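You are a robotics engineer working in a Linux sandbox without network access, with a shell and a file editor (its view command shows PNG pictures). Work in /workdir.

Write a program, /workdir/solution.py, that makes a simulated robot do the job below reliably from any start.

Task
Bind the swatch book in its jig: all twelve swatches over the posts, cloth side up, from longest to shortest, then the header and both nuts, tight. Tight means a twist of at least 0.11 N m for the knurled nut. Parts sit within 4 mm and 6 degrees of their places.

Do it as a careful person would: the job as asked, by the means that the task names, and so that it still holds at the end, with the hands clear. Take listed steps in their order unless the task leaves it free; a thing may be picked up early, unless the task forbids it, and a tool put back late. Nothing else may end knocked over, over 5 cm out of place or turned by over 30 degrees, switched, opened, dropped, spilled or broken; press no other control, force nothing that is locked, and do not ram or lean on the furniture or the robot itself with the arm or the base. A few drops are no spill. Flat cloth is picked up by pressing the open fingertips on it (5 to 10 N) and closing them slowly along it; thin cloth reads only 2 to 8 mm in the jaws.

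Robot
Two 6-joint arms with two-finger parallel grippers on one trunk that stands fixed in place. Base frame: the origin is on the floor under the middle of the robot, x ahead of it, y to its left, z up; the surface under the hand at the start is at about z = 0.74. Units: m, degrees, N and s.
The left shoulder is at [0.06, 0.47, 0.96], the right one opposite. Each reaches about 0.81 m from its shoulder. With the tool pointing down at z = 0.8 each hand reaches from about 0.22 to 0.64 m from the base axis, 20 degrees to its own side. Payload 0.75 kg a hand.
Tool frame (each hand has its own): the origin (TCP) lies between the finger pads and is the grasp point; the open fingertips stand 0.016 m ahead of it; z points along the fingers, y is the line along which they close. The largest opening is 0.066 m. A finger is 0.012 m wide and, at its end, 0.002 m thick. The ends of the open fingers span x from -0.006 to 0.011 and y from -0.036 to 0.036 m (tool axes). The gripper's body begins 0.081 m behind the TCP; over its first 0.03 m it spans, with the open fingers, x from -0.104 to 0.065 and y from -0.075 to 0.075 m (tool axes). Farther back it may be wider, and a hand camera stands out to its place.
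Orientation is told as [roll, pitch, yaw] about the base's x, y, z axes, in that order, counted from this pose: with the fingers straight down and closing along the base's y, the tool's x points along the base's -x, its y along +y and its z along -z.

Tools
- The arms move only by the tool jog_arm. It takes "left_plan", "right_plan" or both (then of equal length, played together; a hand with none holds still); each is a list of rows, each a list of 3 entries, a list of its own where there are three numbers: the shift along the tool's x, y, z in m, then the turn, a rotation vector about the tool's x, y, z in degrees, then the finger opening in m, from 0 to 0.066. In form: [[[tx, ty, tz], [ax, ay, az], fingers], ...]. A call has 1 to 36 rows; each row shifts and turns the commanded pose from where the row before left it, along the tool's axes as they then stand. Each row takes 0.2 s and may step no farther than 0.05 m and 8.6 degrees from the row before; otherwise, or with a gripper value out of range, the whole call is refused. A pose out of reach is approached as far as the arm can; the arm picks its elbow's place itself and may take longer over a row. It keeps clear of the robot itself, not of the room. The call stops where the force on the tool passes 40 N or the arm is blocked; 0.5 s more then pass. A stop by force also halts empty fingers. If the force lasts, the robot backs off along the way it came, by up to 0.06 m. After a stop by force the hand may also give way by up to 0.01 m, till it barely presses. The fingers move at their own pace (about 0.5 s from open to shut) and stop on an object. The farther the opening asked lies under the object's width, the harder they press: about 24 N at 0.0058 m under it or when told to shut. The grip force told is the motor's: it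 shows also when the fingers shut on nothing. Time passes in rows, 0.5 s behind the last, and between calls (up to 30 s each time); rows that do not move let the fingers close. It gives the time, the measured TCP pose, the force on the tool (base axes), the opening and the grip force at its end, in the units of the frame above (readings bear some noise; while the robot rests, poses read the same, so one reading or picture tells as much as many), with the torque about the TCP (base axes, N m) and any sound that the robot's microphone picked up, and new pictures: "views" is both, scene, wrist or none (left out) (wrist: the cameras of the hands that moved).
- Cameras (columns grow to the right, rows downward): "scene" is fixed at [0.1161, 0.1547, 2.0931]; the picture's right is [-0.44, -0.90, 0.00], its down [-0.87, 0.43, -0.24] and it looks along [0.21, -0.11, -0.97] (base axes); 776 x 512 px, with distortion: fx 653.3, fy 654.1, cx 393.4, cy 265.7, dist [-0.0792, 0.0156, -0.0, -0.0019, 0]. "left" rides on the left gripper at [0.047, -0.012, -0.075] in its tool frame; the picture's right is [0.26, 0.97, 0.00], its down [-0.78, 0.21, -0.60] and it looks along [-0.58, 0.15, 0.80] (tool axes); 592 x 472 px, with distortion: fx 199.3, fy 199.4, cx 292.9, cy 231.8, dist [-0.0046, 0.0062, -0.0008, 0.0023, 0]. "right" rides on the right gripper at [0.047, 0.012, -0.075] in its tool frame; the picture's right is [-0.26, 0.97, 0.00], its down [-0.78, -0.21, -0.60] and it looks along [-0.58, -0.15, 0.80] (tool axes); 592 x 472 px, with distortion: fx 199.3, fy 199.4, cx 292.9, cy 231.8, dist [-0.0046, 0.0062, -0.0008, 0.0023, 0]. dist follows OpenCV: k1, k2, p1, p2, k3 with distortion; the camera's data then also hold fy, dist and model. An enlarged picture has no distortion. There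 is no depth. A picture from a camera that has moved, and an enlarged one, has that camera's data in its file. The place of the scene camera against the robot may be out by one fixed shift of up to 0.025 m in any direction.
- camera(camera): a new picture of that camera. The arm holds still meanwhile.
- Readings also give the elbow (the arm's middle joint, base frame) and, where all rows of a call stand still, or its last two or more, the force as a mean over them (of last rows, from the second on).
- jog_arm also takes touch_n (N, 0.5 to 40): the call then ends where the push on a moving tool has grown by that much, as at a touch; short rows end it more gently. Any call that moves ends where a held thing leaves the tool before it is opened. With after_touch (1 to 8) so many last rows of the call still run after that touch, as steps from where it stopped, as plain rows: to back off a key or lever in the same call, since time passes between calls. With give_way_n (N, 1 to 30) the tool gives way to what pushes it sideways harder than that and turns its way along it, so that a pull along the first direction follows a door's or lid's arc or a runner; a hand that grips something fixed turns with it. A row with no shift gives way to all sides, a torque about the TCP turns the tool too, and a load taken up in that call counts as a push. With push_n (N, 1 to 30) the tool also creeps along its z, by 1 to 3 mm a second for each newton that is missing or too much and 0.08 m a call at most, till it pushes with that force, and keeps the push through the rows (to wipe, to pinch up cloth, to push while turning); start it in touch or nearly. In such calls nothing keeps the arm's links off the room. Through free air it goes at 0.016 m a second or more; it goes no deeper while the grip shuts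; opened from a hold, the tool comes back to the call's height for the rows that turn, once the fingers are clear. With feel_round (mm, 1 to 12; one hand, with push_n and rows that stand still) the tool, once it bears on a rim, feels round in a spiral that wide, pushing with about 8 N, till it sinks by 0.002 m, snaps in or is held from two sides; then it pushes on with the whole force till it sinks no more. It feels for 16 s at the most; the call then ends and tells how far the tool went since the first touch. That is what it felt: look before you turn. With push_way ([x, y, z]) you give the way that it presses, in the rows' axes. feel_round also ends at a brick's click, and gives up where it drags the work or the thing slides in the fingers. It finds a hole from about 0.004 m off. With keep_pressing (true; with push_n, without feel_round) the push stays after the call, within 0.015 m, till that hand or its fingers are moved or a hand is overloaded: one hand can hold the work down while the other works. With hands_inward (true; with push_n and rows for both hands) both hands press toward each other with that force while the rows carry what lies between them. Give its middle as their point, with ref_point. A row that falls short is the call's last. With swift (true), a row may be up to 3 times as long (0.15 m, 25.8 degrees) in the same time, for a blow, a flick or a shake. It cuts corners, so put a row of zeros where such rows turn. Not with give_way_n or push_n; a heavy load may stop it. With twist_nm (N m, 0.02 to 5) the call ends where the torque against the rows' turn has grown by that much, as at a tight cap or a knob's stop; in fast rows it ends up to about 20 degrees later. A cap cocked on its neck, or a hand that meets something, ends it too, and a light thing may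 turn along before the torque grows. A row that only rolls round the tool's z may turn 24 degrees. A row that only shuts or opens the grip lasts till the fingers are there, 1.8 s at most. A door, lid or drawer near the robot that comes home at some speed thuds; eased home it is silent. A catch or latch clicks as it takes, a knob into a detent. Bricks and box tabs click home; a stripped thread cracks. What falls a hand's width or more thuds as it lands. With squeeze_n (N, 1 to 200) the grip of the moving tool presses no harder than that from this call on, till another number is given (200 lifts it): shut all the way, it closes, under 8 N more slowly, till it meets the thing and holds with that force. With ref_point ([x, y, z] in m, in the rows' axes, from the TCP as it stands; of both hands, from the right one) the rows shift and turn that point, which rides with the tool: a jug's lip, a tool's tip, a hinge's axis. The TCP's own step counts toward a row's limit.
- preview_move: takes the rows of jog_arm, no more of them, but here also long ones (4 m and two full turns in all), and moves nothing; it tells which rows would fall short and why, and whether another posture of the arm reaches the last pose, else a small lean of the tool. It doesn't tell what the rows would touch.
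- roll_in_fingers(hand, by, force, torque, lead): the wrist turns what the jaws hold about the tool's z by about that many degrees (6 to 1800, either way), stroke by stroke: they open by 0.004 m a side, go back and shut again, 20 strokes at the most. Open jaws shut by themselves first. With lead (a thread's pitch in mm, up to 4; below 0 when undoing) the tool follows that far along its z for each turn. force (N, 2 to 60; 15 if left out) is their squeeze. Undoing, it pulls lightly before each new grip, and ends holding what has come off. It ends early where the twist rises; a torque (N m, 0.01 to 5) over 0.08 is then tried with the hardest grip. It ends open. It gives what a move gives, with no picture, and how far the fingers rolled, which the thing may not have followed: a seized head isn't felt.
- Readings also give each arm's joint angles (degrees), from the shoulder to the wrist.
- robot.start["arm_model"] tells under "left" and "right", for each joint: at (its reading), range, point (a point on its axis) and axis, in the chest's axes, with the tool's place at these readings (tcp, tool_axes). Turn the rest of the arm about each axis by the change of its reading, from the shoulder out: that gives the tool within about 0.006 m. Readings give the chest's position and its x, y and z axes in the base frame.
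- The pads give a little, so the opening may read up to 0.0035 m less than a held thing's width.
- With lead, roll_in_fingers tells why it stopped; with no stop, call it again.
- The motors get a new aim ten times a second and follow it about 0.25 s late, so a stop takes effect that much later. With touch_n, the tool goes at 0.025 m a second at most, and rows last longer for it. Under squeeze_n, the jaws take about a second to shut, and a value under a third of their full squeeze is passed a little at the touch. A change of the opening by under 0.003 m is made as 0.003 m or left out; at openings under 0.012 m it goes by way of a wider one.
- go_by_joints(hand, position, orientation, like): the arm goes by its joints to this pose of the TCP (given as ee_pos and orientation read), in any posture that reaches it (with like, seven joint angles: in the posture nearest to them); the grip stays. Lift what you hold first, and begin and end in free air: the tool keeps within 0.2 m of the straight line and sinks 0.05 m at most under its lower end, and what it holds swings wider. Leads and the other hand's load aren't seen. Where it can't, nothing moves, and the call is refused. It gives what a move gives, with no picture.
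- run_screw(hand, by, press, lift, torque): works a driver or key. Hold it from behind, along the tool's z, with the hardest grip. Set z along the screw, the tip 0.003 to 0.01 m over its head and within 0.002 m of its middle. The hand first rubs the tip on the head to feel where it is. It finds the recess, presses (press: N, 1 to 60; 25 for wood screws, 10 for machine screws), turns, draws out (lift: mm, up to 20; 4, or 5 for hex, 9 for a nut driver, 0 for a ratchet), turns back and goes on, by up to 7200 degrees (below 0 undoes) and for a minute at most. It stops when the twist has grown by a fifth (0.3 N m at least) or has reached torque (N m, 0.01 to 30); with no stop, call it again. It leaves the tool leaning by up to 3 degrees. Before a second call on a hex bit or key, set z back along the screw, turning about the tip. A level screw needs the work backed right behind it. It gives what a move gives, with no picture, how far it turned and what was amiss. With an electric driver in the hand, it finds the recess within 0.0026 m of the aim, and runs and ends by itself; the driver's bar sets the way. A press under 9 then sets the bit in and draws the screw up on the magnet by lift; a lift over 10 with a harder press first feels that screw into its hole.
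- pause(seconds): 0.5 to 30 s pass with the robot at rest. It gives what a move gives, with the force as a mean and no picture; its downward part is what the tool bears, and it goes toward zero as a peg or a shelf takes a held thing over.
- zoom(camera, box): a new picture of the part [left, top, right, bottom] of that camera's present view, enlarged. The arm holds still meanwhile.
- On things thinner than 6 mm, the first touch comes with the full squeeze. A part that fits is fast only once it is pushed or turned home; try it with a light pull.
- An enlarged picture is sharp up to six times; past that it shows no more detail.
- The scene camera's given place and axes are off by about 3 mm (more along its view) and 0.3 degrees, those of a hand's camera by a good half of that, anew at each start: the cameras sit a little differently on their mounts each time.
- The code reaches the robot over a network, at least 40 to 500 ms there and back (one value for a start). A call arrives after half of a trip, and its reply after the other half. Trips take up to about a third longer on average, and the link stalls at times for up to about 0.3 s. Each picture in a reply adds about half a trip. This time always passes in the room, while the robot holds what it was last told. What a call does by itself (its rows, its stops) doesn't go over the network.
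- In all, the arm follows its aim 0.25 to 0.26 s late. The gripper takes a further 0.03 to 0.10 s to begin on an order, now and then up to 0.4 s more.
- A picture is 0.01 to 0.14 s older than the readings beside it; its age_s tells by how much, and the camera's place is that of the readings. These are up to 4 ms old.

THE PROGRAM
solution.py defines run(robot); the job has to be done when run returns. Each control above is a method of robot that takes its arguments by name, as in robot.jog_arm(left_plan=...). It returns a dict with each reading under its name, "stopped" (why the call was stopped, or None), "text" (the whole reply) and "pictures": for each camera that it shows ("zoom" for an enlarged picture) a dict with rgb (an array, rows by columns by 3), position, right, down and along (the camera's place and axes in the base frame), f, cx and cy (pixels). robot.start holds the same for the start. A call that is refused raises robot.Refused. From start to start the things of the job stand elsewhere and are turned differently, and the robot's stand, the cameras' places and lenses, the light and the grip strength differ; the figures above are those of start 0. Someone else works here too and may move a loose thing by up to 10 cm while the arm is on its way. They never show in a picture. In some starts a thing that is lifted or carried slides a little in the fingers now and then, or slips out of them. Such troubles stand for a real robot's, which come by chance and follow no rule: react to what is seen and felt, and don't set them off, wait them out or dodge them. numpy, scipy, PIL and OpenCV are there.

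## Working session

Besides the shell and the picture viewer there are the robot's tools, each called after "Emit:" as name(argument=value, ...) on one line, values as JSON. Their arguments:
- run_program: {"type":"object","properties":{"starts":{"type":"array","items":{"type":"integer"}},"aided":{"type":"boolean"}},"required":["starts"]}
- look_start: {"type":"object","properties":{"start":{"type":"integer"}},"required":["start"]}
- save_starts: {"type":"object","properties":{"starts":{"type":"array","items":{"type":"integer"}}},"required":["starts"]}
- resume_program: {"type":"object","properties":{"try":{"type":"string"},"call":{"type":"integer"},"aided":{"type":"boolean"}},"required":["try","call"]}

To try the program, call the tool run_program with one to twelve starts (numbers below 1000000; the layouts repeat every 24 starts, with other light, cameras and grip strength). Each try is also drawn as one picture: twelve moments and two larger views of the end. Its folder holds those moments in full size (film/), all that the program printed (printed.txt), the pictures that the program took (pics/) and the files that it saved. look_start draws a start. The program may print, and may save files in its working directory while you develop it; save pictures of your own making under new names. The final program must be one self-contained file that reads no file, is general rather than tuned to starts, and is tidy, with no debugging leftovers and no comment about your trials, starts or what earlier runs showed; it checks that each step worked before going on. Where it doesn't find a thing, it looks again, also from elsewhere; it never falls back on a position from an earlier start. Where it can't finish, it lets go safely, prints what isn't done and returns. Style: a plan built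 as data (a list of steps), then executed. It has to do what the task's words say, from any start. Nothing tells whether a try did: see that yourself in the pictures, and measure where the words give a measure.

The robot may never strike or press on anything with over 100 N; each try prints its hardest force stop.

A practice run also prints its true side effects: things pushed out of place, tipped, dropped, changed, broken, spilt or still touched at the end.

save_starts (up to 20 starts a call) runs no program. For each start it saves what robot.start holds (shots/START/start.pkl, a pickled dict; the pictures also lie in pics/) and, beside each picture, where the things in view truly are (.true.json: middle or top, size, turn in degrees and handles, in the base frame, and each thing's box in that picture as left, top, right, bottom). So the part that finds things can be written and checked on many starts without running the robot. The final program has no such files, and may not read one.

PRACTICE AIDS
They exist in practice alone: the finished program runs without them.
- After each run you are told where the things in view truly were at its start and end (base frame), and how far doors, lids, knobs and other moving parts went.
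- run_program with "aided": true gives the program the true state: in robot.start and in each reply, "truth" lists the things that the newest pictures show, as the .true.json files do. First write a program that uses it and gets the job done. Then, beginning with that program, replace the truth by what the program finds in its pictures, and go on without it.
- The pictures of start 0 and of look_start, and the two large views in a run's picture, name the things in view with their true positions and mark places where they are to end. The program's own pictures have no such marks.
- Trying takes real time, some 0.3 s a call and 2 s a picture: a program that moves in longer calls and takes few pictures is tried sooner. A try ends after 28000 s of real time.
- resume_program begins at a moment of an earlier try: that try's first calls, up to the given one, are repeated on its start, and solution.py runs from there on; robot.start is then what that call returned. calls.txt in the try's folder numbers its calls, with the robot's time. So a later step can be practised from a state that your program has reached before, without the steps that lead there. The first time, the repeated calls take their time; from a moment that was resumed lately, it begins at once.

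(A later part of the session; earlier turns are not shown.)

```bash
cd /workdir; cat src/a_geometry.py src/b_view.py src/c_arm.py
```

```text
"""Binds the swatch book: twelve swatches over the posts, longest first, then header and nuts.

Lengths are in metres and angles in radians, except where the robot's interface asks for degrees.
A pose is a 4 x 4 matrix. A flat part's frame lies on its top face midway between its holes, with
x toward the holed end; a nut's frame lies on its top; a hand's frame lies between its fingertips.
"""
from dataclasses import dataclass, replace

import cv2
import numpy as np
from scipy import ndimage
from scipy.optimize import least_squares
from scipy.spatial.transform import Rotation

DEG = np.pi / 180
UP = np.array([0.0, 0.0, 1.0])
TABLE = 0.74
RIBS = 0.754

WIDTH = 0.058                 # of swatches and header
HEAD = 0.012                  # from the holes to the end of the part
HOLE_Y = 0.020
SWATCH_LENGTHS = [0.172 - 0.010 * i for i in range(12)]
SWATCH_THICK, SWATCH_HOLE = 0.005, 0.00365
HEADER_LENGTH, HEADER_THICK, HEADER_HOLE = 0.042, 0.010, 0.004
NUT_RADIUS, NUT_CROWN, NUT_FOOT, NUT_HEIGHT = 0.0083, 0.007, 0.0077, 0.016
BACK_TOP, BACK_LENGTH, BACK_WIDTH = 0.755, 0.188, 0.072
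POSTS_AHEAD = 0.076           # of the middle of the book's back
POST_TOP, POST_RADIUS, POST_CROWN, THREAD_LENGTH = 0.833, 0.003, 0.002, 0.010
TIP_ABOVE_HEADER, PITCH = 0.0096, 0.001
OPEN = 0.066


class Trouble(Exception):
    """A step did not work out."""


# ---------------------------------------------------------------- poses

inv = np.linalg.inv


def unit(v):
    v = np.asarray(v, float)
    return v / np.maximum(np.linalg.norm(v, axis=-1, keepdims=True), 1e-12)


def turn(rotvec):
    return cv2.Rodrigues(np.array(rotvec, float))[0]


def turn_of(R):
    return Rotation.from_matrix(R[:3, :3]).as_rotvec()


def frame(R=None, p=(0, 0, 0)):
    T = np.eye(4)
    T[:3, 3] = p
    if R is not None:
        T[:3, :3] = R
    return T


def shift(x=0.0, y=0.0, z=0.0):
    return frame(None, (x, y, z))


def level(x, y, z, yaw=0.0):
    return frame(turn((0, 0, yaw)), (x, y, z))


def apply(T, points):
    return np.asarray(points, float) @ T[:3, :3].T + T[:3, 3]


def nudge(T, d):
    return T @ frame(turn(d[3:6]), d[:3])


def gap(A, B):
    """Shift and turn from pose A to pose B, in A's axes."""
    D = inv(A) @ B
    return np.r_[D[:3, 3], turn_of(D)]


def heading(T):
    return np.arctan2(-T[..., 0, 1], T[..., 1, 1])


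def tilt(T):
    return np.arccos(np.clip(T[2, 2], -1, 1))


def levelled(T):
    return level(*T[:3, 3], heading(T))


def wrap(angle):
    return (angle + np.pi) % (2 * np.pi) - np.pi


DOWN = np.diag([-1.0, 1.0, -1.0])


def pointing(lean, yaw=0.0):
    """Hand turn: fingers down, then pointed forward by lean, then turned about the vertical."""
    return frame(turn((0, 0, yaw)) @ turn((0, -lean, 0)) @ DOWN)


# ---------------------------------------------------------------- pictures and model fitting

class View:
    """A picture with its camera."""

    def __init__(self, picture):
        self.img = picture["rgb"].astype(np.float32)
        self.height, self.width = self.img.shape[:2]
        self.focal = np.array([picture["f"], picture.get("fy", picture["f"])])
        self.centre = np.array([picture["cx"], picture["cy"]])
        self.dist = np.array(picture.get("dist", np.zeros(5)), float)
        axes = np.array([picture["right"], picture["down"], picture["along"]]).T
        self.T = frame(Rotation.from_matrix(axes).as_matrix(), picture["position"])
        self.covered = np.zeros((self.height, self.width), np.uint8)

    def pixels(self, local):
        depth = np.maximum(local[..., 2], 1e-3)
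        x, y = local[..., 0] / depth, local[..., 1] / depth
        k1, k2, p1, p2, k3 = self.dist
        r = np.minimum(x * x + y * y, 5)
        g = 1 + k1 * r + k2 * r * r + k3 * r ** 3
        bent = [x * g + 2 * p1 * x * y + p2 * (r + 2 * x * x), y * g + p1 * (r + 2 * y * y) + 2 * p2 * x * y]
        return np.stack(bent, -1) * self.focal + self.centre

    def project(self, points, T=np.eye(4)):
        return self.pixels(apply(inv(self.T) @ T, points))

    def scale(self, point):
        """Pixels to the metre at a point."""
        return self.focal[0] / max(apply(inv(self.T), point)[2], 1e-3)

    def shows(self, uv, margin=2):
        u, v = uv[..., 0], uv[..., 1]
        inside = (u > margin) & (u < self.width - 1 - margin) & (v > margin) & (v < self.height - 1 - margin)
        rows, cols = np.clip(v, 0, self.height - 1).astype(int), np.clip(u, 0, self.width - 1).astype(int)
        return inside & (self.covered[rows, cols] == 0)

    def sample(self, uv):
        grid = np.asarray(uv, np.float32).reshape(len(uv), -1, 2)
        values = cv2.remap(self.img, grid[..., 0], grid[..., 1], cv2.INTER_LINEAR, borderMode=cv2.BORDER_REPLICATE)
        return values.reshape(np.shape(uv)[:-1] + (3,))

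    def cover(self, points, T=np.eye(4), margin=0.0):
        """Marks the outline of a convex body as hiding what is behind it."""
        hull = cv2.convexHull(np.clip(self.project(points, T), -9000, 9000).round().astype(np.int32))
        cv2.fillConvexPoly(self.covered, hull, 1)
        if margin >= 1:
            cv2.polylines(self.covered, [hull], True, 1, int(2 * margin))

    def patch(self, T, xs, ys):
        """The picture on a grid in a pose's xy plane, where it is seen, and the grid's points."""
        grid = np.stack(list(np.meshgrid(xs, ys, indexing="ij")) + [np.zeros((len(xs), len(ys)))], -1)
        local = apply(inv(self.T) @ T, grid)
        uv = self.pixels(local)
        return self.sample(uv), self.shows(uv) & (local[..., 2] > 0.02), apply(T, grid)

    def colour(self, T, xs, ys):
        values, seen, _ = self.patch(T, xs, ys)
        return np.median(values[seen], axis=0) if seen.sum() >= 3 else None


def whiteness(rgb):
    return rgb.min(-1)


def darkness(rgb):
    return -rgb.mean(-1)


def any_colour(rgb):
    return rgb


def likeness(colour):
    return any_colour if colour is None else lambda rgb: -np.linalg.norm(rgb - colour, axis=-1) / np.sqrt(3)


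def line(a, b, outward, count):
    """Edge samples, one to a row: place, tangent, outward direction."""
    a, b = np.array(a, float), np.array(b, float)
    along = (np.arange(count)[:, None] + 0.5) / count
    return np.c_[a + along * (b - a), np.tile(unit(b - a), (count, 1)), np.tile(outward, (count, 1))]


def arc(centre, radius, count, outward=1, start=0.0, span=2 * np.pi):
    angle = start + (np.arange(count) + 0.5) * span / count
    ray = np.c_[np.cos(angle), np.sin(angle), np.zeros(count)]
    return np.c_[np.array(centre) + radius * ray, np.cross(UP, ray), outward * ray]


def project_edges(view, edges, local):
    """Place, tangent and outward normal of each edge sample in the picture."""
    uv = view.pixels(apply(local, edges[:, :3]))
    along = unit(view.pixels(apply(local, edges[:, :3] + 1e-4 * edges[:, 3:6])) - uv)
    normal = np.c_[-along[:, 1], along[:, 0]]
    outward = view.pixels(apply(local, edges[:, :3] + 1e-4 * edges[:, 6:9])) - uv
    return uv, along, normal * np.where((outward * normal).sum(1) < 0, -1, 1)[:, None]


def find_edges(view, edges, local, reach, channel):
    """Looks across each edge sample for a fall of the channel (for any step, if it has colours)."""
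    uv, along, normal = project_edges(view, edges, local)
    steps = np.arange(-reach - 2, reach + 2.01, 0.5)
    across = uv[:, None] + steps[None, :, None] * normal[:, None]
    profile = channel(sum(view.sample(across + k * along[:, None]) for k in (-1.5, 0, 1.5)) / 3)
    fall = profile[:, :-2] - profile[:, 2:]
    fall = (fall[:, :-2] + 2 * fall[:, 1:-1] + fall[:, 2:]) / 4
    if fall.ndim == 3:
        fall = np.linalg.norm(fall, axis=2) / np.sqrt(3)
    steps = steps[2:-2]
    peak = np.argmax((fall * np.exp(-0.5 * (steps / reach) ** 2))[:, 1:-1], axis=1) + 1
    a, b, c = (fall[np.arange(len(peak)), peak + k] for k in (-1, 0, 1))
    offset = steps[peak] + 0.5 * np.clip(0.5 * (a - c) / np.minimum(a - 2 * b + c, -1e-6), -1, 1)
    found = uv + offset[:, None] * normal
    seen = view.shows(uv) & view.shows(found)
    return found, normal, seen, np.clip((b - 1.5) / 5, 0, 1)


def align(view, groups, start, reach):
    """The pose, moved across the line of sight to where its edges best meet those of the picture."""
    local = inv(view.T) @ start
    shrink = min(1 / (0.0005 * view.scale(start[:3, 3])), 1.0)
    small = cv2.resize(view.img, None, fx=shrink, fy=shrink, interpolation=cv2.INTER_AREA)
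    half = int(reach * view.scale(start[:3, 3]) * shrink) + 1
    offsets = np.mgrid[-half:half + 1, -half:half + 1][::-1]
    score = -0.15 * (offsets ** 2).sum(0) / half ** 2
    for edges, channel, _ in groups(start)[:2]:
        values = np.float32(channel(small)).reshape(small.shape[:2] + (-1,))
        slopes = np.stack([ndimage.gaussian_filter(values, (1, 1, 0), order=order) for order in ((0, 1, 0), (1, 0, 0))], -1)
        slopes = np.pad(slopes, [(half, half)] * 2 + [(0, 0)] * 2)
        uv, normals = project_edges(view, edges, local)[::2]
        for (u, v), normal in zip(((uv + 0.5) * shrink).astype(int)[view.shows(uv)], normals[view.shows(uv)]):
            fall = -slopes[v:v + 2 * half + 1, u:u + 2 * half + 1] @ normal
            fall = fall[..., 0] if fall.shape[2] == 1 else np.linalg.norm(fall, axis=2) / np.sqrt(3)
            score += cv2.dilate(np.tanh(fall / 3), np.ones((3, 3))) / len(edges)
    score = cv2.GaussianBlur(score, (0, 0), 1)
    best = offsets.reshape(2, -1)[:, np.argmax(score)] / shrink
    return view.T @ shift(*(best / view.focal * local[2, 3])) @ local


@dataclass
class Fit:
    T: np.ndarray
    seen: np.ndarray          # for each group of edges, the share that the picture shows
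    support: np.ndarray       # and the share of those that lie on an edge of the picture
    weight: np.ndarray        # inverse covariance of the pose, in its own axes


def fit_pose(view, groups, start, doubt, search, prior=None):
    """Moves a model till its edges lie on those of the picture.

    groups(pose) lists (edges, channel, roughness); doubt is that of the prior pose along and about
    its axes; search is how far from the start the edges are looked for. As blur moves an edge
    toward its dark side, each group may also swell or shrink a little.
    """
    to_camera = inv(view.T)
    local = to_camera @ start
    anchor = local if prior is None else to_camera @ prior
    scale = view.scale(start[:3, 3])
    member = np.vstack([np.tile(row, (len(e), 1)) for row, (e, _, _) in zip(np.eye(len(groups(start))), groups(start))])
    swell = np.zeros(member.shape[1])
    firmness = 1 / np.r_[doubt, swell + 0.4] ** 2
    for reach in np.geomspace(max(search * scale, 3.0), max(2.0, 0.0005 * scale), 5):
        sets = groups(view.T @ local)
        points = np.vstack([e[:, :3] for e, _, _ in sets])
        parts = [find_edges(view, e, local, reach, channel) for e, channel, _ in sets]
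        found, normal, seen, clear = (np.concatenate(column) for column in zip(*parts))
        noise = member @ [np.hypot(0.4, rough * scale) for _, _, rough in sets]

        def misses(pose):
            return ((view.pixels(apply(pose, points)) - found) * normal).sum(1) + member @ swell
        slope = np.c_[np.array([(misses(nudge(local, 1e-5 * d)) - misses(local)) / 1e-5 for d in np.eye(6)]).T, member]
        for _ in range(4):
            miss = misses(local)
            trust = seen * clear / (1 + (miss / np.hypot(reach / 4, noise)) ** 2) ** 2 / noise ** 2
            weight = slope.T @ (trust[:, None] * slope) + np.diag(firmness)
            step = -np.linalg.solve(weight, slope.T @ (trust * miss) + firmness * np.r_[gap(anchor, local), swell])
            local, swell = nudge(local, step[:6]), swell + step[6:]
    good = seen & (clear > 0.3) & (abs(misses(local)) < 2 * noise + 0.3)
    weight = weight[:6, :6] - weight[:6, 6:] @ np.linalg.solve(weight[6:, 6:], weight[6:, :6]) - np.diag(firmness[:6])
    return Fit(view.T @ local, seen @ member / member.sum(0), good @ member / np.maximum(seen @ member, 1), weight)


# ---------------------------------------------------------------- an arm

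JOINTS = [0, 1, 3, 4, 5, 6]
FINGERTIPS = shift(0.0025, 0, 0.016)          # in the frame of the robot's TCP
TIP_HALF = 0.0049
STRAIGHT, STRETCH = 0.606, 0.594              # from shoulder to wrist: the most there is, and the most in use
CALIBRATION_DOUBT = np.r_[np.array([0.7, 1, 1, 3, 3, 3]) * DEG,      # joint offsets
                          [0.02, 0.02, 0.01], [0.4 * DEG] * 3,       # base
                          [0.001, 0.001, 0.002], [0.2 * DEG] * 3,    # hand
                          [1.5 * DEG] * 5]                           # sag for each metre of lever
MOUNT_DOUBT = [0.002] * 3 + [0.25 * DEG] * 3
# A joint sticks till its command is this far ahead, going the negative or the positive way.
LEAD = np.array([[-0.12, -0.3, -0.9, -0.25, -0.35, -0.2], [0.12, -0.3, 0.0, 0.2, 0.25, 0.1]]) * DEG
LEAD_DOUBT = np.array([0.08, 0.35, 0.25, 0.12, 0.15, 0.1]) * DEG
LIFT_LEAD = 3.6 * DEG                         # more for the shoulder going up, for each metre of lever
JITTER = np.array([0.0008] * 3 + [0.12 * DEG] * 3)                   # with which a command is carried out


def finger_edges(opening):
    edges = []
    for side in (-1, 1):
        near, far = np.array([TIP_HALF, side * opening / 2, 0]), np.array([-TIP_HALF, side * opening / 2, 0])
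        inner, outer = np.array([-0.38, side * 0.11, -1]), np.array([0.19, side * 0.47, -1])
        back = near + (0, side * 0.00247, 0)
        edges += [line(near + 0.15 * (far - near), near + 0.85 * (far - near), (0, -side, 0), 10),
                  line(far + 0.002 * inner, far + 0.02 * inner, (0, -side, 0), 12),
                  line(back + 0.002 * outer, back + 0.02 * outer, (1, 0, 0), 12)]
    return np.vstack(edges)


def finger_corners(opening, side):
    y = opening / 2
    corners = [(TIP_HALF, y, 0), (-TIP_HALF, y, 0), (TIP_HALF, y + 0.0025, 0),
               (-0.028, y + 0.0066, -0.06), (0.0163, y + 0.031, -0.06), (0.027, y + 0.0066, -0.06)]
    return np.array(corners) * (1, side, 1)


class Arm:
    """One arm: where its fingertips truly are, and how to get them somewhere in spite of friction."""

    def __init__(self, robot, name):
        self.robot, self.name = robot, name
        self.side = 1 if name == "left" else -1
        model, chest = robot.start["arm_model"][name], np.array(robot.start["chest position"])
        self.zero = np.array(model["at"])[JOINTS] * DEG
        self.limits = np.array(model["range"])[JOINTS] * DEG
        self.points = np.array(model["point"])[JOINTS] + chest
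        self.axes = unit(np.array(model["axis"])[JOINTS])
        self.home = frame(Rotation.from_matrix(np.array(model["tool_axes"]).T).as_matrix(), model["tcp"] + chest)
        self.wrist = apply(inv(self.home @ FINGERTIPS), self.points[4])
        self.errors = np.zeros(len(CALIBRATION_DOUBT))
        self.lens = View(robot.start["pictures"][name])
        self.told_mount = inv(self.home @ FINGERTIPS) @ self.lens.T
        self.mount = self.told_mount
        self.opening = OPEN
        self.held = self.load = None          # the part in the fingers, and its pose in the hand's frame
        self.read(robot.start)
        self.command = self.tcp
        self.way = np.zeros(6)
        self.lead, self.lead_doubt = LEAD.ravel().copy(), np.diag(np.tile(LEAD_DOUBT, 2) ** 2)

    # ---- kinematics

    def chain(self, q):
        """The TCP as the motors would tell it, and its Jacobian."""
        R, p, axes, points = np.eye(3), np.zeros(3), [], []
        for axis, point, angle in zip(self.axes, self.points, q - self.zero):
            axes.append(R @ axis)
            points.append(R @ point + p)
            R = R @ turn(axis * angle)
            p = points[-1] - R @ point
        T = frame(R, p) @ self.home
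        return T, np.c_[np.cross(axes, T[:3, 3] - points), axes].T

    def hand(self, q, errors=None):
        """The true pose of the fingertips at these joint readings."""
        e = self.errors if errors is None else errors
        lever = self.chain(q)[1][2]
        sag = [0, e[18] * lever[1] + e[19] * lever[2], e[20] * lever[2], e[21] * lever[3], e[22] * lever[4], 0]
        base = nudge(shift(*self.points[1]), e[6:12]) @ shift(*-self.points[1])
        return nudge(base @ self.chain(q + e[:6] + sag)[0] @ FINGERTIPS, e[12:18])

    def joints_for_tcp(self, T, q):
        for _ in range(30):
            here, J = self.chain(q)
            miss = np.r_[T[:3, 3] - here[:3, 3], turn_of(T @ inv(here))]
            if abs(miss).max() < 2e-6:
                return q
            step = np.linalg.solve(J.T @ J + 1e-7 * np.eye(6), J.T @ miss)
            q = q + step * min(1.0, 0.3 / abs(step).max())
        raise Trouble("a pose is out of reach")

    def joints_for(self, T, q):
        for _ in range(3):
            q = self.joints_for_tcp(T @ inv(self.hand(q)) @ self.chain(q)[0], q)
        return q

    def outstretch(self, T):
        """The line from the shoulder to the wrist for a pose of the hand."""
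        return T[..., :3, :3] @ self.wrist + T[..., :3, 3] - self.points[1] - self.errors[6:9]

    def slopes(self, T):
        """How steeply the upper arm rises, and how far the wrist is bent, for a pose of the hand."""
        span = self.outstretch(T)
        length = np.linalg.norm(span, axis=-1)
        rise, fold = np.arcsin(span[..., 2] / length), np.arccos(np.minimum(length / STRAIGHT, 1))
        forearm = unit(span * (1, 1, 0)) * np.cos(rise - fold)[..., None] + UP * np.sin(rise - fold)[..., None]
        bend = np.arccos(np.clip((forearm * T[..., :3, 2]).sum(-1), -1, 1))
        return rise + fold, np.where(T[..., 2, 2] < forearm[..., 2] + 0.3 * bend, bend, 0)

    def lowest_slope(self):
        return self.slopes(self.hand(np.array([35 * DEG, self.limits[1, 1], 40 * DEG, 0, 25 * DEG, 0])))[0]

    def azimuth(self, T):
        """The direction from the shoulder to a place."""
        return np.arctan2(T[..., 1, 3] - self.points[1, 1], T[..., 0, 3] - self.points[1, 0])

    def allowed(self, q):
        margin = np.array([3, 0, 22, 3, 3, 4]) * DEG
        return bool(np.all((q > self.limits[:, 0] + margin) & (q < self.limits[:, 1] - margin)) and q[4] > 8 * DEG)

    def posture(self, T):
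        """Joint readings that put the hand there, elbow up; None if there are none."""
        span = self.outstretch(T)
        if np.linalg.norm(span) > STRETCH or np.hypot(*span[:2]) < 0.15:
            return None
        azimuth = np.arctan2(span[1], span[0])
        q = np.array([-self.side * azimuth, 20 * DEG, 90 * DEG, 0, 60 * DEG, -self.side * wrap(azimuth - heading(T))])
        try:
            q = self.joints_for(T, q)
        except Trouble:
            return None
        q[5] = wrap(q[5])
        return q if self.allowed(q) else None

    def pulled_in(self, T, spare=0.002):
        """The pose, drawn toward the shoulder as far as the reach demands."""
        span = self.outstretch(T)
        excess = np.hypot(*span[:2]) - np.sqrt((STRETCH - spare) ** 2 - span[2] ** 2)
        return shift(*(-max(excess, 0) * unit(span[:2]))) @ T

    # ---- readings

    def read(self, reply):
        self.reply = reply
        R = Rotation.from_euler("xyz", reply[self.name + "_orientation"], degrees=True).as_matrix() @ DOWN
        self.tcp = frame(R, reply[self.name + "_ee_pos"])
        self.width = reply[self.name + "_gripper_width"]
        q = np.array(reply[self.name + "_joint angles"])[JOINTS] * DEG
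        here, J = self.chain(q)
        weigh = np.diag([1e4] * 3 + [1e3] * 3) ** 2
        miss = np.r_[self.tcp[:3, 3] - here[:3, 3], turn_of(self.tcp @ inv(here))]
        self.q = q + np.linalg.solve(J.T @ weigh @ J + 1e6 * np.eye(6), J.T @ weigh @ miss)

    @property
    def pose(self):
        return self.hand(self.q) @ inv(self.chain(self.q)[0]) @ self.tcp

    def look(self, points=None, T=np.eye(4)):
        """A picture from the hand's camera; enlarged around the points, if any are given."""
        if points is None:
            view = View(self.robot.camera(camera=self.name)["pictures"][self.name])
        else:
            self.lens.T = self.pose @ self.mount
            view = enlarged(self.robot, self.name, self.lens, apply(T, points))
        told = view.T @ inv(self.told_mount) @ inv(FINGERTIPS)
        view.hand = self.hand(self.q) @ inv(self.chain(self.q)[0]) @ told
        view.T = view.hand @ self.mount
        for side in (-1, 1):
            view.cover(finger_corners(self.width, side), view.hand, margin=2 + view.focal[0] / 200)
        return view

    # ---- motion

    def swing_to(self, T):
        """A free move by the joints, which also makes the commanded pose known."""
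        q = self.posture(T)
        if q is None:
            raise Trouble("a pose is out of reach")
        goal = self.chain(q + self.lead_at(q, np.zeros(6))[0])[0]
        angles = Rotation.from_matrix(goal[:3, :3] @ DOWN).as_euler("xyz", degrees=True)
        self.read(self.robot.go_by_joints(hand=self.name, position=goal[:3, 3].tolist(), orientation=angles.tolist(),
                                          like=np.insert(q / DEG, 2, 0).tolist()))
        self.command, self.way = goal, np.zeros(6)

    def leg(self, A, B, q, step):
        """Joint readings, a row apart, that take the hand from A to B with the wrist on a straight line."""
        start, end = apply(A, self.wrist), apply(B, self.wrist)
        yaw = wrap(heading(B) - heading(A))
        for spin in (yaw, yaw - np.sign(yaw) * 2 * np.pi):
            rest = turn_of(inv(A) @ level(0, 0, 0, -spin) @ B)
            count = int(np.ceil(max(np.linalg.norm(B[:3, 3] - A[:3, 3]) / step, np.linalg.norm(end - start) / step,
                                    np.hypot(spin, np.linalg.norm(rest)) / min(8 * DEG, step * 6), 1)))
            path = [q]
            for t in np.arange(1, count + 1) / count:
                R = turn((0, 0, t * spin)) @ A[:3, :3] @ turn(t * rest)
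                path.append(self.joints_for(frame(R, start + t * (end - start) - R @ self.wrist), path[-1]))
            if all(self.allowed(p) for p in path[-1:]) and max(abs(p[5]) for p in path) < self.limits[5, 1]:
                return path[1:]
        raise Trouble("the joints do not allow a move")

    def move(self, *poses, step=0.03, free=True, **options):
        """Takes the hand through the poses; free says that nothing should hold it back."""
        path, last = [], self.pose
        for T in poses:
            path += self.leg(last, T, path[-1] if path else self.q, step)
            last = T
        self.follow(path, free, **options)

    def lead_at(self, q, way):
        """How far the command has to be ahead of the joints, and how that rests on what was learnt."""
        share = np.c_[np.diag(1 - way), np.diag(1 + way)] / 2
        lead = share @ self.lead
        lead[1] += share[1, 1] * LIFT_LEAD * self.chain(q)[1][2, 1]
        return lead, share

    def follow(self, path, free=True, **options):
        """Plays joint readings as rows, each led by the lag that friction and sag will cause."""
        stuck_at, before, way, aims = self.q, self.q, np.zeros(6), []
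        for q in path:
            moving = abs(q - stuck_at) > 0.04 * DEG
            way, stuck_at = np.where(moving, np.sign(q - stuck_at), way), np.where(moving, q, stuck_at)
            aims.append(np.minimum(q + self.lead_at(q, way)[0], self.limits[:, 1] - 0.2 * DEG))
        self.play([self.chain(q)[0] for q in aims], **options)
        self.way = np.where(way == 0, self.way, way)
        if free:
            self.learn(aims[-1] - self.q, way, self.q - before, len(path) > 1)

    def learn(self, lag, way, travel, surely_moved):
        """Updates the leads from the joints that slid, or that should have and did not."""
        drift = np.tile(LEAD_DOUBT, 2) * (0.12 + 0.6 * abs(travel[1:5]).max())
        self.lead_doubt += np.diag(drift ** 2)
        expected, share = self.lead_at(self.q, way)
        surprise = lag - expected
        telling = (way != 0) & (surely_moved | (way * travel > 0.05 * DEG) | (way * surprise > 0))
        spread = inv(self.chain(self.q)[1]) * JITTER
        noise = (spread @ spread.T + np.diag(LEAD_DOUBT / 4) ** 2)[np.ix_(telling, telling)]
        share = share[telling]
        gain = self.lead_doubt @ share.T @ inv(share @ self.lead_doubt @ share.T + noise)
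        self.lead += gain @ surprise[telling]
        self.lead_doubt -= gain @ share @ self.lead_doubt

    def play(self, commands, **options):
        rows = []
        for T in commands:
            d = gap(self.command, T)
            count = int(max(np.linalg.norm(d[:3]) / 0.048, np.linalg.norm(d[3:]) / (8.4 * DEG))) + 1
            for k in range(count):
                d = gap(self.command, T) / (count - k)
                rows.append([d[:3].tolist(), (d[3:] / DEG).tolist(), self.opening])
                self.command = nudge(self.command, d)
        for first in range(0, len(rows), 36):
            self.read(self.robot.jog_arm(**{self.name + "_plan": rows[first:first + 36]}, **options))
            if self.reply["stopped"] or "out of reach" in self.reply["text"]:
                self.command = self.tcp
                raise Trouble("the arm was stopped: %s" % (self.reply["stopped"] or "out of reach"))

    def grip(self, opening, **options):
        self.opening = opening
        self.play([self.command], **options)

    def creep(self, T, point=(0, 0, 0), free=True, stir=0.0):
        """A short move that brings a point riding with the hand to where it is at this pose, and stirs it there.

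        The hand rather leans a little than turn back a stiff joint, which would land less exactly.
        """
        weigh = 1 / np.array([0.0002, 0.0002, 0.0005, 1.0 * DEG, 1.0 * DEG, 0.2 * DEG])
        ease = np.array([5, 1, 1, 5, 5, 5]) * DEG
        for _ in range(3):
            q = self.q
            for _ in range(2):
                here, (tcp, J) = self.hand(q) @ inv(self.hand(self.q)) @ self.pose, self.chain(q + self.errors[:6])
                J[:3] += np.cross(J[3:].T, apply(inv(here @ inv(FINGERTIPS)), apply(here, point)) @ tcp[:3, :3].T).T
                miss = np.r_[apply(T, point) - apply(here, point), turn_of(T @ inv(here))]
                q = q + np.linalg.lstsq(np.r_[weigh[:, None] * J, np.diag(1 / ease)], np.r_[weigh * miss, (self.q - q) / ease], rcond=None)[0]
            slight = ((q - self.q) * self.way < 0) & (abs(q - self.q) < np.array([0, 0.2, 0.5, 0, 0, 0]) * DEG)
            ease = np.where(slight, 1e-6, ease)
        count = int(np.linalg.norm(apply(T, point) - apply(self.pose, point)) / 0.005) + 1
        path = [self.q + (q - self.q) * (k + 1) / count for k in range(count)]
        if stir:
            sway = np.linalg.pinv(J[:2] * (1, 0, 0, 0, 1, 0))
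            path += [q + sway @ (np.cos(k * 0.8), np.sin(k * 0.8)) * stir * np.sin(np.pi * k / 24) for k in range(1, 25)]
        self.follow(path, free)

    def miss(self, T, point=(0, 0, 0)):
        return apply(self.pose, point) - apply(T, point)

    def settle(self, T, point=(0, 0, 0), across=0.001, height=0.002, tries=5):
        """Creeps till the point is at its place; tells whether it got there."""
        for attempt in range(tries + 1):
            miss = self.miss(T, point)
            askew = abs(turn_of(self.pose @ inv(T))[2]) * HOLE_Y
            note("   settle", attempt, mm(miss), mm(askew))
            if np.hypot(*miss[:2]) + askew < across and abs(miss[2]) < height:
                return True
            if attempt < tries:
                self.creep(T, point)
        return False


def enlarged(robot, camera, whole, points):
    """An enlarged picture of the part of a camera's view that holds the points."""
    uv = whole.project(points)
    size = np.array([whole.width, whole.height], float)
    low, high = np.clip(uv.min(0), 0, size), np.clip(uv.max(0), 0, size)
    half = size / 2 * np.clip(((high - low) / size).max(), 1 / 6, 0.98)
    middle = np.clip((low + high) / 2, half, size - half)
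    box = [int(v) for v in np.r_[middle - half, middle + half]]
    return View(robot.zoom(camera=camera, box=box)["pictures"]["zoom"])
```

```bash
cd /workdir; cat src/d_parts.py src/e_survey.py
```

```text
# ---------------------------------------------------------------- the parts and how they look

@dataclass(eq=False)
class Part:
    kind: str                 # "swatch", "header" or "nut"
    name: str
    length: float
    thick: float
    post: float = 0.0         # a nut's place across the book
    T: np.ndarray = None      # where it was last seen, None if that is not known
    placed: bool = False

    def corners(self, grow=0.0):
        if self.kind == "nut":
            outline = arc((0, 0, 0), NUT_RADIUS + grow, 12)[:, :2]
        else:
            outline = [(x, y) for x in (HEAD + grow, HEAD - self.length - grow) for y in (-WIDTH / 2 - grow, WIDTH / 2 + grow)]
        return np.array([(x, y, z) for x, y in outline for z in (0, -self.thick)])

    def middle(self):
        return np.array([0 if self.kind == "nut" else HEAD - self.length / 2, 0, 0])


def box_outline(eye, front, back, half, drop, sides="fblr", spacing=0.003):
    """Edges of a flat box; those that face the eye are taken lower by drop."""
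    edges = []
    for name, a, b, outward in (("f", (front, -half), (front, half), (1, 0, 0)), ("b", (back, -half), (back, half), (-1, 0, 0)),
                                ("l", (back, half), (front, half), (0, 1, 0)), ("r", (back, -half), (front, -half), (0, -1, 0))):
        if name in sides:
            a, b = np.r_[a, 0], np.r_[b, 0]
            lower, inset = UP * drop * (np.dot(eye - a, outward) > 0), 0.002 * unit(b - a)
            count = int(np.clip(np.linalg.norm(b - a) / spacing, 6, 30))
            edges.append(line(a + inset - lower, b - inset - lower, outward, count))
    return np.vstack(edges)


def hole_rims(radius):
    return np.vstack([arc((0, y, 0), radius, 12, outward=-1) for y in (-HOLE_Y, HOLE_Y)])


def eye_in(view, T):
    return apply(inv(T), view.T[:3, 3])


def cloth_colour(view, T):
    return view.colour(T, np.linspace(-0.044, -0.018, 9), np.linspace(-0.022, 0.022, 15))


def swatch_edges(view, part, T):
    cloth, tail = likeness(cloth_colour(view, T)), HEAD - part.length

    def groups(pose):
        eye = eye_in(view, pose)
        return [(hole_rims(SWATCH_HOLE), whiteness, 0.0001),
                (box_outline(eye, HEAD, -HEAD, WIDTH / 2, 0, "flr"), whiteness, 0.0001),
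                (box_outline(eye, -HEAD, tail, WIDTH / 2, 0, "lr"), cloth, 0.0003),
                (box_outline(eye, -HEAD, tail, WIDTH / 2, 0, "b"), cloth, 0.001)]
    return groups


def header_edges(view, part, T):
    like = likeness(view.colour(T, np.linspace(-0.008, 0.009, 7), np.linspace(-0.013, 0.013, 9)))

    def groups(pose):
        return [(hole_rims(HEADER_HOLE), like, 0.0001),
                (box_outline(eye_in(view, pose), HEAD, HEAD - part.length, WIDTH / 2, 0), like, 0.0001)]
    return groups


def cylinder_sides(eye, centre, radius, top, bottom, count):
    """The two lines along which an upright cylinder turns away from the eye."""
    to_eye = eye[:2] - centre
    middle, half = np.arctan2(to_eye[1], to_eye[0]), np.arccos(min(radius / np.linalg.norm(to_eye), 1))
    rays = [np.array([np.cos(middle + s * half), np.sin(middle + s * half), 0]) for s in (-1, 1)]
    return np.vstack([line(np.r_[centre, top] + radius * r, np.r_[centre, bottom] + radius * r, r, count) for r in rays]), middle, half


def nut_edges(view, part, T):
    def groups(pose):
        eye = eye_in(view, pose)
        sides, middle, half = cylinder_sides(eye, np.zeros(2), NUT_RADIUS, -0.003, -NUT_HEIGHT + 0.003, 7)
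        crown = NUT_RADIUS if eye[2] > 0.5 else NUT_CROWN
        foot = arc((0, 0, -NUT_HEIGHT), NUT_FOOT, 14, start=middle - 0.6 * half, span=1.2 * half)
        return [(arc((0, 0, 0), crown, 24), any_colour, 0.0001), (np.vstack([sides, foot]), any_colour, 0.0002)]
    return groups


def tip_edges(view):
    def groups(pose):
        sides, middle, _ = cylinder_sides(eye_in(view, pose), np.zeros(2), POST_RADIUS - 0.0001, -0.0015, -0.008, 10)
        return [(arc((0, 0, 0), POST_CROWN, 10, start=middle + np.pi - 1.3, span=2.6), any_colour, 0.00005), (sides, any_colour, 0.0001),
                (arc((0, 0, 0), POST_CROWN, 8, start=middle - 1.3, span=2.6), any_colour, 0.0001)]
    return groups


def edges_of(view, part, T):
    return {"swatch": swatch_edges, "header": header_edges, "nut": nut_edges}[part.kind](view, part, T)


def fit_part(view, part, start, doubt, search, prior=None):
    return fit_pose(view, edges_of(view, part, start), start, doubt, search, prior)


def locate(view, part, expected, doubt, reach):
    """Fits a part that may be as far as reach from where it is expected."""
    start = align(view, edges_of(view, part, expected), expected, reach)
    return fit_part(view, part, start, doubt, 0.0015, expected)


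def convincing(fit, least=0.6):
    """Whether the first two groups of edges, which tell what the thing is, were both found."""
    return bool(np.all(fit.seen[:2] > 0.35) and np.all(fit.support[:2] > least))


def fit_tip(view, header, y):
    """The tip of the post that stands out of this hole of the header."""
    middle = levelled(header) @ shift(0, y, TIP_ABOVE_HEADER)
    away = unit((middle[:3, 3] - view.T[:3, 3]) * (1, 1, 0))
    fits = [fit_pose(view, tip_edges(view), shift(*(along * away + aside * np.cross(UP, away))) @ middle,
                     [0.001, 0.001, 0.0002, 1e-4, 1e-4, 1e-4], 0.0005, middle)
            for along in (-0.001, 0, 0.001) for aside in (-0.0005, 0.0005)]
    best = max(fits, key=lambda fit: fit.support @ fit.seen)
    note("  tip", mm(gap(middle, best.T)[:3]), best.seen.round(2), best.support.round(2))
    return best.T if convincing(best) and np.linalg.norm(gap(middle, best.T)[:2]) < 0.002 else middle


def sight_post(view, tip, reach):
    """How far to the left and up a post appears from this tip, found by its thread; None if it does not show."""
    grain, eye = 0.0001, eye_in(view, tip)
    upright = tip @ frame(turn((0, 90 * DEG, 0)))
    downs, lefts = np.arange(-0.002, 0.025, grain), np.arange(-0.006 - reach, 0.006 + reach, grain)
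    values, seen, _ = view.patch(upright, downs, lefts)
    grey = values.mean(2)

    def along_post(img, top, bottom):
        rows = (downs > top) & (downs < bottom)
        return (img * seen)[rows].sum(0) / np.maximum(seen[rows].sum(0), 20)

    def beside(profile, offset):
        return [ndimage.shift(profile, side * offset / grain, order=1) for side in (-1, 1)]
    ripple = ndimage.uniform_filter1d(grey, 10, axis=1)
    ripple = abs(ndimage.gaussian_filter1d(ripple, 1.5, axis=0) - ndimage.uniform_filter1d(ripple, 10, axis=0))
    ripple = ndimage.uniform_filter1d(along_post(np.tanh(ripple / 4), 0.004, 0.01), 45)
    edge = np.linalg.norm(ndimage.gaussian_filter(values, (8, 1.2, 0), order=(0, 1, 0)), axis=2)
    edge = along_post(np.tanh(edge / 6), 0.003, 0.025)
    radius = POST_RADIUS * np.hypot(*eye[:2]) / abs(eye[0]) - 0.00005
    score = np.sqrt(np.prod(beside(edge, radius), axis=0)) + ripple - np.mean(beside(ripple, 0.0052), axis=0)
    column = np.argmax(score * (abs(lefts) < reach))
    middle = abs(lefts - lefts[column]) < 0.0018
    level_of = ndimage.uniform_filter1d(grey[:, middle].mean(1), 20)
    fall = (np.roll(level_of, 10) - np.roll(level_of, -10)) * ndimage.minimum_filter1d(seen[:, middle].all(1), 30)
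    expected = THREAD_LENGTH + POST_RADIUS * eye[2] / np.hypot(*eye[:2])
    row = np.argmax(fall * (abs(downs - expected) < reach))
    note("   post score %.2f fall %.0f" % (score[column], fall[row]))
    return None if score[column] < 0.45 or fall[row] < 6 else (lefts[column], expected - downs[row])


def fit_posts(view, posts, reach=0.004):
    """The pose of the posts' tips near the given one; None unless both show."""
    rows, sighted = list(np.diag(1 / np.array([0.002, 0.003, 0.001]))), [0, 0, 0]
    for y in (-HOLE_Y, HOLE_Y):
        tip = posts @ shift(y=y)
        found, eye = sight_post(view, tip, reach), eye_in(view, tip) + THREAD_LENGTH * UP
        if found is None:
            return None
        rows += [np.array([-eye[1] / eye[0], 1, 0]) / 0.0001, np.array([-eye[2] / eye[0], 0, 1]) / 0.0003]
        sighted += [found[0] / 0.0001, found[1] / 0.0003]
    offset, strain = np.linalg.lstsq(np.array(rows), sighted, rcond=None)[:2]
    return posts @ shift(*offset) if strain[0] < 40 else None


# ---------------------------------------------------------------- searching a level plane in a picture

CELL = 0.001


def span(middle, half):
    return np.arange(middle - half, middle + half, CELL)


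def peaks(score, least, apart, most=400):
    score = np.float32(score)
    found = np.argwhere((score == cv2.dilate(score, np.ones((2 * apart + 1,) * 2))) & (score > least))
    return found[np.argsort(-score[tuple(found.T)])][:most]


def find_heads(view, z, xs, ys):
    """Poses of white heads with two holes; which way each points is left open."""
    values, seen, points = view.patch(shift(z=z), xs, ys)
    white = cv2.GaussianBlur(whiteness(values), (0, 0), 0.8)
    ring = np.min([np.roll(white, (round(6.2 * np.cos(a)), round(6.2 * np.sin(a))), (0, 1)) for a in np.arange(8) * np.pi / 4], axis=0)
    holes = peaks(cv2.GaussianBlur((ring - white) / (ring + 20) * seen * (ring > 70), (0, 0), 0.8), 0.08, 3)
    places, levels = points[tuple(holes.T)], ring[tuple(holes.T)]
    heads = []
    for i, j in np.argwhere(np.triu(abs(np.linalg.norm(places[:, None] - places, axis=2) - 2 * HOLE_Y) < 0.006)):
        across = places[i] - places[j]
        T = level(*(places[i] + places[j]) / 2, np.arctan2(-across[0], across[1]))
        between, shown, _ = view.patch(T, np.linspace(-0.008, 0.008, 9), np.linspace(-0.012, 0.012, 13))
        if shown.mean() > 0.6 and np.percentile(whiteness(between[shown]), 3) > 0.8 * min(levels[i], levels[j]):
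            red, _, blue = np.median(between[shown], axis=0)
            if blue < 1.2 * red:
                heads.append(T)
    return heads


def cloth_length(view, T):
    """The length of a swatch with this head: as far as the first step in colour behind it."""
    xs = -np.arange(0.02, 0.19, CELL / 2)
    values = view.patch(T, xs, np.linspace(-0.025, 0.025, 26))[0]
    values = ndimage.uniform_filter(values, (2, 5, 1))
    step = np.median(np.linalg.norm(values[6:] - values[:-6], axis=2), axis=1)
    first = np.argmax(step > 14 + 2 * np.median(step[:40]))
    return HEAD - xs[3 + first + np.argmax(step[first:first + 6])]


def find_swatches(view, z, xs, ys, depth_doubt):
    """Pose and length of each swatch that lies cloth side up."""
    found = []
    for head in find_heads(view, z, xs, ys):
        choices = []
        for T in (head, head @ level(0, 0, 0, np.pi)):
            trial = Part("swatch", "", max(cloth_length(view, T), SWATCH_LENGTHS[-1]), SWATCH_THICK)
            fit = fit_part(view, trial, T, [0.03, 0.03, depth_doubt, 0.003, 0.003, 0.1], 0.002)
            choices.append((fit.support[2] + 0.3 * fit.support[3], fit))
        sides, fit = max(choices, key=lambda c: c[0])
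        length = cloth_length(view, fit.T)
        if convincing(fit) and sides > 0.5 and length > 0.05 and all(np.linalg.norm(gap(fit.T, T)[:2]) > 0.02 for T, _ in found):
            found.append((fit.T, length))
    return found


def best_rectangle(score, points, length, width, yaws):
    """The pose (of its middle) of the rectangle that stands out most from a band around it."""
    reach = int(np.hypot(length, width) / 2 / CELL) + 8
    x, y = np.mgrid[-reach:reach + 1, -reach:reach + 1] * CELL
    best = (-np.inf, None)
    for yaw in yaws:
        out = np.maximum(abs(x * np.cos(yaw) + y * np.sin(yaw)) - length / 2, abs(y * np.cos(yaw) - x * np.sin(yaw)) - width / 2)
        inside, band = out < 0, (out > 0) & (out < 0.006)
        match = cv2.filter2D(np.float32(score), -1, np.float32(inside / inside.sum() - band / band.sum()), borderType=cv2.BORDER_CONSTANT)
        at = np.unravel_index(np.argmax(match), match.shape)
        if match[at] > best[0]:
            best = (match[at], level(*points[at], yaw))
    return best


def navy(ratio):
    """How much a colour, given as its ratio to the table's, is that of the book's covers."""
    red, green, blue = np.moveaxis(ratio, -1, 0)
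    tint = (blue - red) / (blue + red + 0.05)
    return np.clip((tint - 0.08) / 0.1, 0, 1) * (tint < 0.5) * (green > 0.25) * (green < 1.2) * (green < 0.9 * blue) * (green > red)


def find_header(view, part, table, z, xs, ys, depth_doubt):
    values, seen, points = view.patch(shift(z=z), xs, ys)
    match, T = best_rectangle(navy(values / table) * seen, points, part.length, WIDTH, np.arange(0, 180, 7.5) * DEG)
    if match < 0.35:
        return None

    def lettering(pose):
        return np.percentile(view.patch(pose, span(-0.018, 0.006), span(0, 0.013))[0][..., 0], 90)
    T = max((T @ level(0, 0, 0, yaw) @ shift(*-part.middle()) for yaw in (0, np.pi)), key=lettering)
    fit = fit_part(view, part, T, [0.03, 0.03, depth_doubt, 0.003, 0.003, 0.1], 0.003)
    return fit.T if convincing(fit, 0.5) else None


def find_nuts(view, table, z, xs, ys, depth_doubt, most):
    values, seen, points = view.patch(shift(z=z), xs, ys)
    red, green, blue = np.moveaxis(values / table, -1, 0)
    brass = np.maximum(np.clip(((green - blue) / (green + blue + 0.05) - 0.12) / 0.15, 0, 1) * (red > 0.7 * green) * (green > 0.7),
                       np.clip((green - 1.55) / 0.2, 0, 1)) * seen
    radius = np.hypot(*np.mgrid[-15:16, -15:16]) * CELL
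    top, ring = radius < NUT_RADIUS - CELL, (radius > NUT_RADIUS + CELL) & (radius < 0.015)
    score = cv2.filter2D(np.float32(brass), -1, np.float32(top / top.sum() - ring / ring.sum()))
    nuts, nut = [], Part("nut", "", 2 * NUT_RADIUS, NUT_HEIGHT)
    for at in peaks(score, 0.45, 8, most + 6):
        fit = fit_part(view, nut, level(*points[tuple(at)]), [0.03, 0.03, depth_doubt, 1e-4, 1e-4, 1e-4], 0.002)
        if fit.support[0] > 0.7:
            nuts.append(fit.T)
    return nuts[:most]


# ---------------------------------------------------------------- the table, seen from above

XS, YS = np.arange(0.12, 0.9, CELL), np.arange(-0.48, 0.64, CELL)
CARD_SLOPE = 2.0


def overhead_view(robot):
    """One sharp picture of the work area, as the scene camera would take it looking straight down."""
    whole, plane = View(robot.camera(camera="scene")["pictures"]["scene"]), shift(z=RIBS)
    base, seen, _ = whole.patch(plane, XS, YS)
    total = np.float32(seen[..., None]) * 1e-3
    img = base * total
    for x in (0.32, 0.62):
        for y in (-0.27, 0.07, 0.41):
            corners = [(x + i * 0.19, y + j * 0.21, TABLE) for i in (-1, 1) for j in (-1, 1)]
            tile, shown, _ = enlarged(robot, "scene", whole, np.array(corners)).patch(plane, XS, YS)
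            both = np.float32(shown & seen)[..., None]
            exposure = (cv2.blur(base * both, (61, 61)) + 0.1) / (cv2.blur(tile * both, (61, 61)) + 0.1)
            share = cv2.distanceTransform(np.uint8(shown), cv2.DIST_L1, 3)[..., None]
            img, total = img + tile * exposure * share, total + share
    x, y, z = whole.T[:3, 3]
    return View(dict(rgb=img / (total + 1e-9), f=(z - RIBS) / CELL, cx=(y - YS[0]) / CELL, cy=(x - XS[0]) / CELL,
                     position=(x, y, z), right=(0, 1, 0), down=(1, 0, 0), along=-UP))


def like_table(ratio, slack=1.0):
    red, green, blue = np.moveaxis(np.log(ratio + 0.01), -1, 0)
    return (abs(red - green) < 0.09 * slack) & (abs(blue - green) < 0.13 * slack) & (green > -0.6) & (green < 0.35)


def table_colour(view):
    colours = view.patch(shift(z=TABLE), span(0.52, 0.25)[::4], span(0.07, 0.42)[::4])[0].reshape(-1, 3)
    colour = np.median(colours, axis=0)
    for slack in (2, 1):
        colour = np.median(colours[like_table(colours / colour, slack)], axis=0)
    return colour


def find_card(view, table):
    """The outline of the leaning instruction card and the two ends of its foot; None if there is none."""
    values, _, points = view.patch(shift(z=TABLE), XS, YS)
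    pale = cv2.morphologyEx(np.uint8((values / table)[..., 2] > 1.55), cv2.MORPH_CLOSE, np.ones((4, 4)))
    labels, _ = ndimage.label(pale)
    areas = np.bincount(labels.ravel())[1:] * CELL ** 2
    if areas.max(initial=0) < 0.012:
        return None
    hull = cv2.convexHull(np.float32(points[labels == 1 + np.argmax(areas)][:, :2]))
    hull = cv2.approxPolyDP(hull, 0.004, True)[:, 0].astype(float)
    ends = max(zip(hull, np.roll(hull, 1, axis=0)), key=lambda e: abs(e[0][1] - e[1][1]) - 2 * (e[0][0] + e[1][0]))
    return np.c_[hull, np.full(len(hull), TABLE)], sorted(ends, key=lambda p: p[1])


def find_posts(view, table):
    """The pose of the posts' tips, from the back of the book in its jig."""
    values, seen, points = view.patch(shift(z=BACK_TOP), XS, YS)
    match, T = best_rectangle(navy(values / table) * seen, points, BACK_LENGTH, BACK_WIDTH, np.arange(-15, 16, 3) * DEG)
    if match < 0.6:
        return None
    like = likeness(view.colour(T, span(0, 0.05), span(0, 0.02)))
    fit = fit_pose(view, lambda pose: [(box_outline(UP, BACK_LENGTH / 2, -BACK_LENGTH / 2, BACK_WIDTH / 2, 0), like, 0.0003)],
                   T, [0.01, 0.01, 1e-4, 1e-4, 1e-4, 0.05], 0.003)
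    return fit.T @ shift(POSTS_AHEAD, 0, POST_TOP - BACK_TOP)


def jig_corners():
    """In the frame of the posts' tips."""
    return np.array([(x - POSTS_AHEAD, y, z - POST_TOP) for x in (-0.114, 0.114) for y in (-0.055, 0.055) for z in (TABLE, RIBS)])


def post_corners(y, grow=0.0):
    return np.array([(i * (POST_RADIUS + grow), y + j * (POST_RADIUS + grow), z)
                     for i in (-1, 1) for j in (-1, 1) for z in (grow, BACK_TOP - POST_TOP)])


class Table:
    """What lies where, and how high things stand."""

    def __init__(self, robot):
        self.robot = robot
        self.swatches = [Part("swatch", "swatch %d" % (i + 1), length, SWATCH_THICK) for i, length in enumerate(SWATCH_LENGTHS)]
        self.header = Part("header", "the header", HEADER_LENGTH, HEADER_THICK)
        self.nuts = [Part("nut", "the %s nut" % name, 2 * NUT_RADIUS, NUT_HEIGHT, post) for name, post in (("left", HOLE_Y), ("right", -HOLE_Y))]
        self.parts = self.swatches + [self.header] + self.nuts
        self.posts = self.card = self.top = self.fixed = None
        self.slots = []           # the middles of the places where swatches lay on ribs
        self.lift = None          # what has to be added to the told height of the scene camera

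    def swatch_of(self, length):
        return min(self.swatches, key=lambda part: abs(part.length - length))

    def survey(self):
        """Finds the loose parts anew; the arms have to be out of the way."""
        view = overhead_view(self.robot)
        colour = table_colour(view)
        if self.lift is None:
            lengths = [length for _, length in find_swatches(view, RIBS + SWATCH_THICK, XS, YS, 1e-4)]
            if len(lengths) < 4:
                raise Trouble("the swatches are not to be seen")
            true = sum(self.swatch_of(length).length for length in lengths)
            self.lift = (true / sum(lengths) - 1) * (view.T[2, 3] - RIBS)
        view.T[2, 3] += self.lift
        self.card = find_card(view, colour)
        if self.card:
            view.cover(self.card[0])
        for part in self.parts:
            part.T = part.T if part.placed else None
        for T, length in find_swatches(view, RIBS + SWATCH_THICK, XS, YS, 1e-4):
            part = self.swatch_of(length)
            if not part.placed:
                part.T = T
                view.cover(part.corners(0.002), T)
        if self.posts is None:
            self.posts = find_posts(view, colour)
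        if self.posts is None:
            raise Trouble("the jig is not to be seen")
        for body in (jig_corners(), post_corners(-HOLE_Y, 0.002), post_corners(HOLE_Y, 0.002)):
            view.cover(body, self.posts)
        if not self.header.placed:
            self.header.T = find_header(view, self.header, colour, TABLE + HEADER_THICK, XS, YS, 1e-4)
        loose = [nut for nut in self.nuts if not nut.placed]
        for nut, T in zip(loose, find_nuts(view, colour, TABLE + NUT_HEIGHT, XS, YS, 1e-4, len(loose))):
            nut.T = T
        self.map_heights(view, colour)
        return view

    def map_heights(self, view, colour):
        view.covered[:] = 0
        for part in self.parts:
            if part.T is not None and part.T[2, 3] - part.thick < TABLE + 0.004:
                view.cover(part.corners(0.003), part.T)
        for y in (-HOLE_Y, HOLE_Y):
            view.cover(post_corners(y, 0.002), self.posts)
        values, seen, _ = view.patch(shift(z=TABLE), XS, YS)
        bare = like_table(cv2.GaussianBlur(values, (0, 0), 0.8) / colour) | (~seen & (values.sum(2) > 0))
        labels, _ = ndimage.label(cv2.medianBlur(np.uint8(bare), 5))
        bare = labels == 1 + np.argmax(np.bincount(labels.ravel())[1:])
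        self.top = cv2.fillConvexPoly(np.zeros(bare.shape, np.uint8), cv2.convexHull(cv2.findNonZero(np.uint8(bare))), 1)
        self.top = cv2.erode(self.top, np.ones((7, 7)))
        self.fixed = np.float32(np.where(bare | (self.top == 0), TABLE, RIBS))
        raise_to(self.fixed, apply(self.posts, jig_corners()))
        for y in (-HOLE_Y, HOLE_Y):
            raise_to(self.fixed, apply(self.posts, post_corners(y)))
        if self.card:
            right, left = self.card[1]
            along = unit(left - right)
            x, y = np.meshgrid(XS - right[0], YS - right[1], indexing="ij")
            sideways, behind = x * along[0] + y * along[1], x * along[1] - y * along[0]
            beside = (sideways < -0.01) | (sideways > np.linalg.norm(left - right) + 0.01)
            self.fixed = np.maximum(self.fixed, np.float32(np.where(beside | (behind < 0), TABLE, RIBS + CARD_SLOPE * behind)))

    def seat(self, part):
        """The pose in which a part is to end."""
        before = self.parts[:self.parts.index(part)]
        z = BACK_TOP + sum(other.thick for other in before if other.kind != "nut") + part.thick
        return self.posts @ shift(0, part.post, z - POST_TOP)

    def heights(self, part, in_its_turn=False):
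        """The heights of all but this part: now, or when the parts before it will be in their seats."""
        heights = self.fixed.copy()
        for index, other in enumerate(self.parts):
            T = self.seat(other) if in_its_turn and index < self.parts.index(part) else other.T
            if T is not None and other is not part:
                raise_to(heights, apply(T, other.corners()))
        return heights


def cells(points):
    return (np.clip(((points[..., 0] - XS[0]) / CELL).round().astype(int), 0, len(XS) - 1),
            np.clip(((points[..., 1] - YS[0]) / CELL).round().astype(int), 0, len(YS) - 1))


def raise_to(heights, corners):
    """Enters a convex body in a height map."""
    inside = cv2.fillConvexPoly(np.zeros(heights.shape, np.uint8), cv2.convexHull(np.int32(cells(corners)[::-1]).T.copy()), 1) > 0
    heights[inside] = np.maximum(heights[inside], corners[:, 2].max())
```

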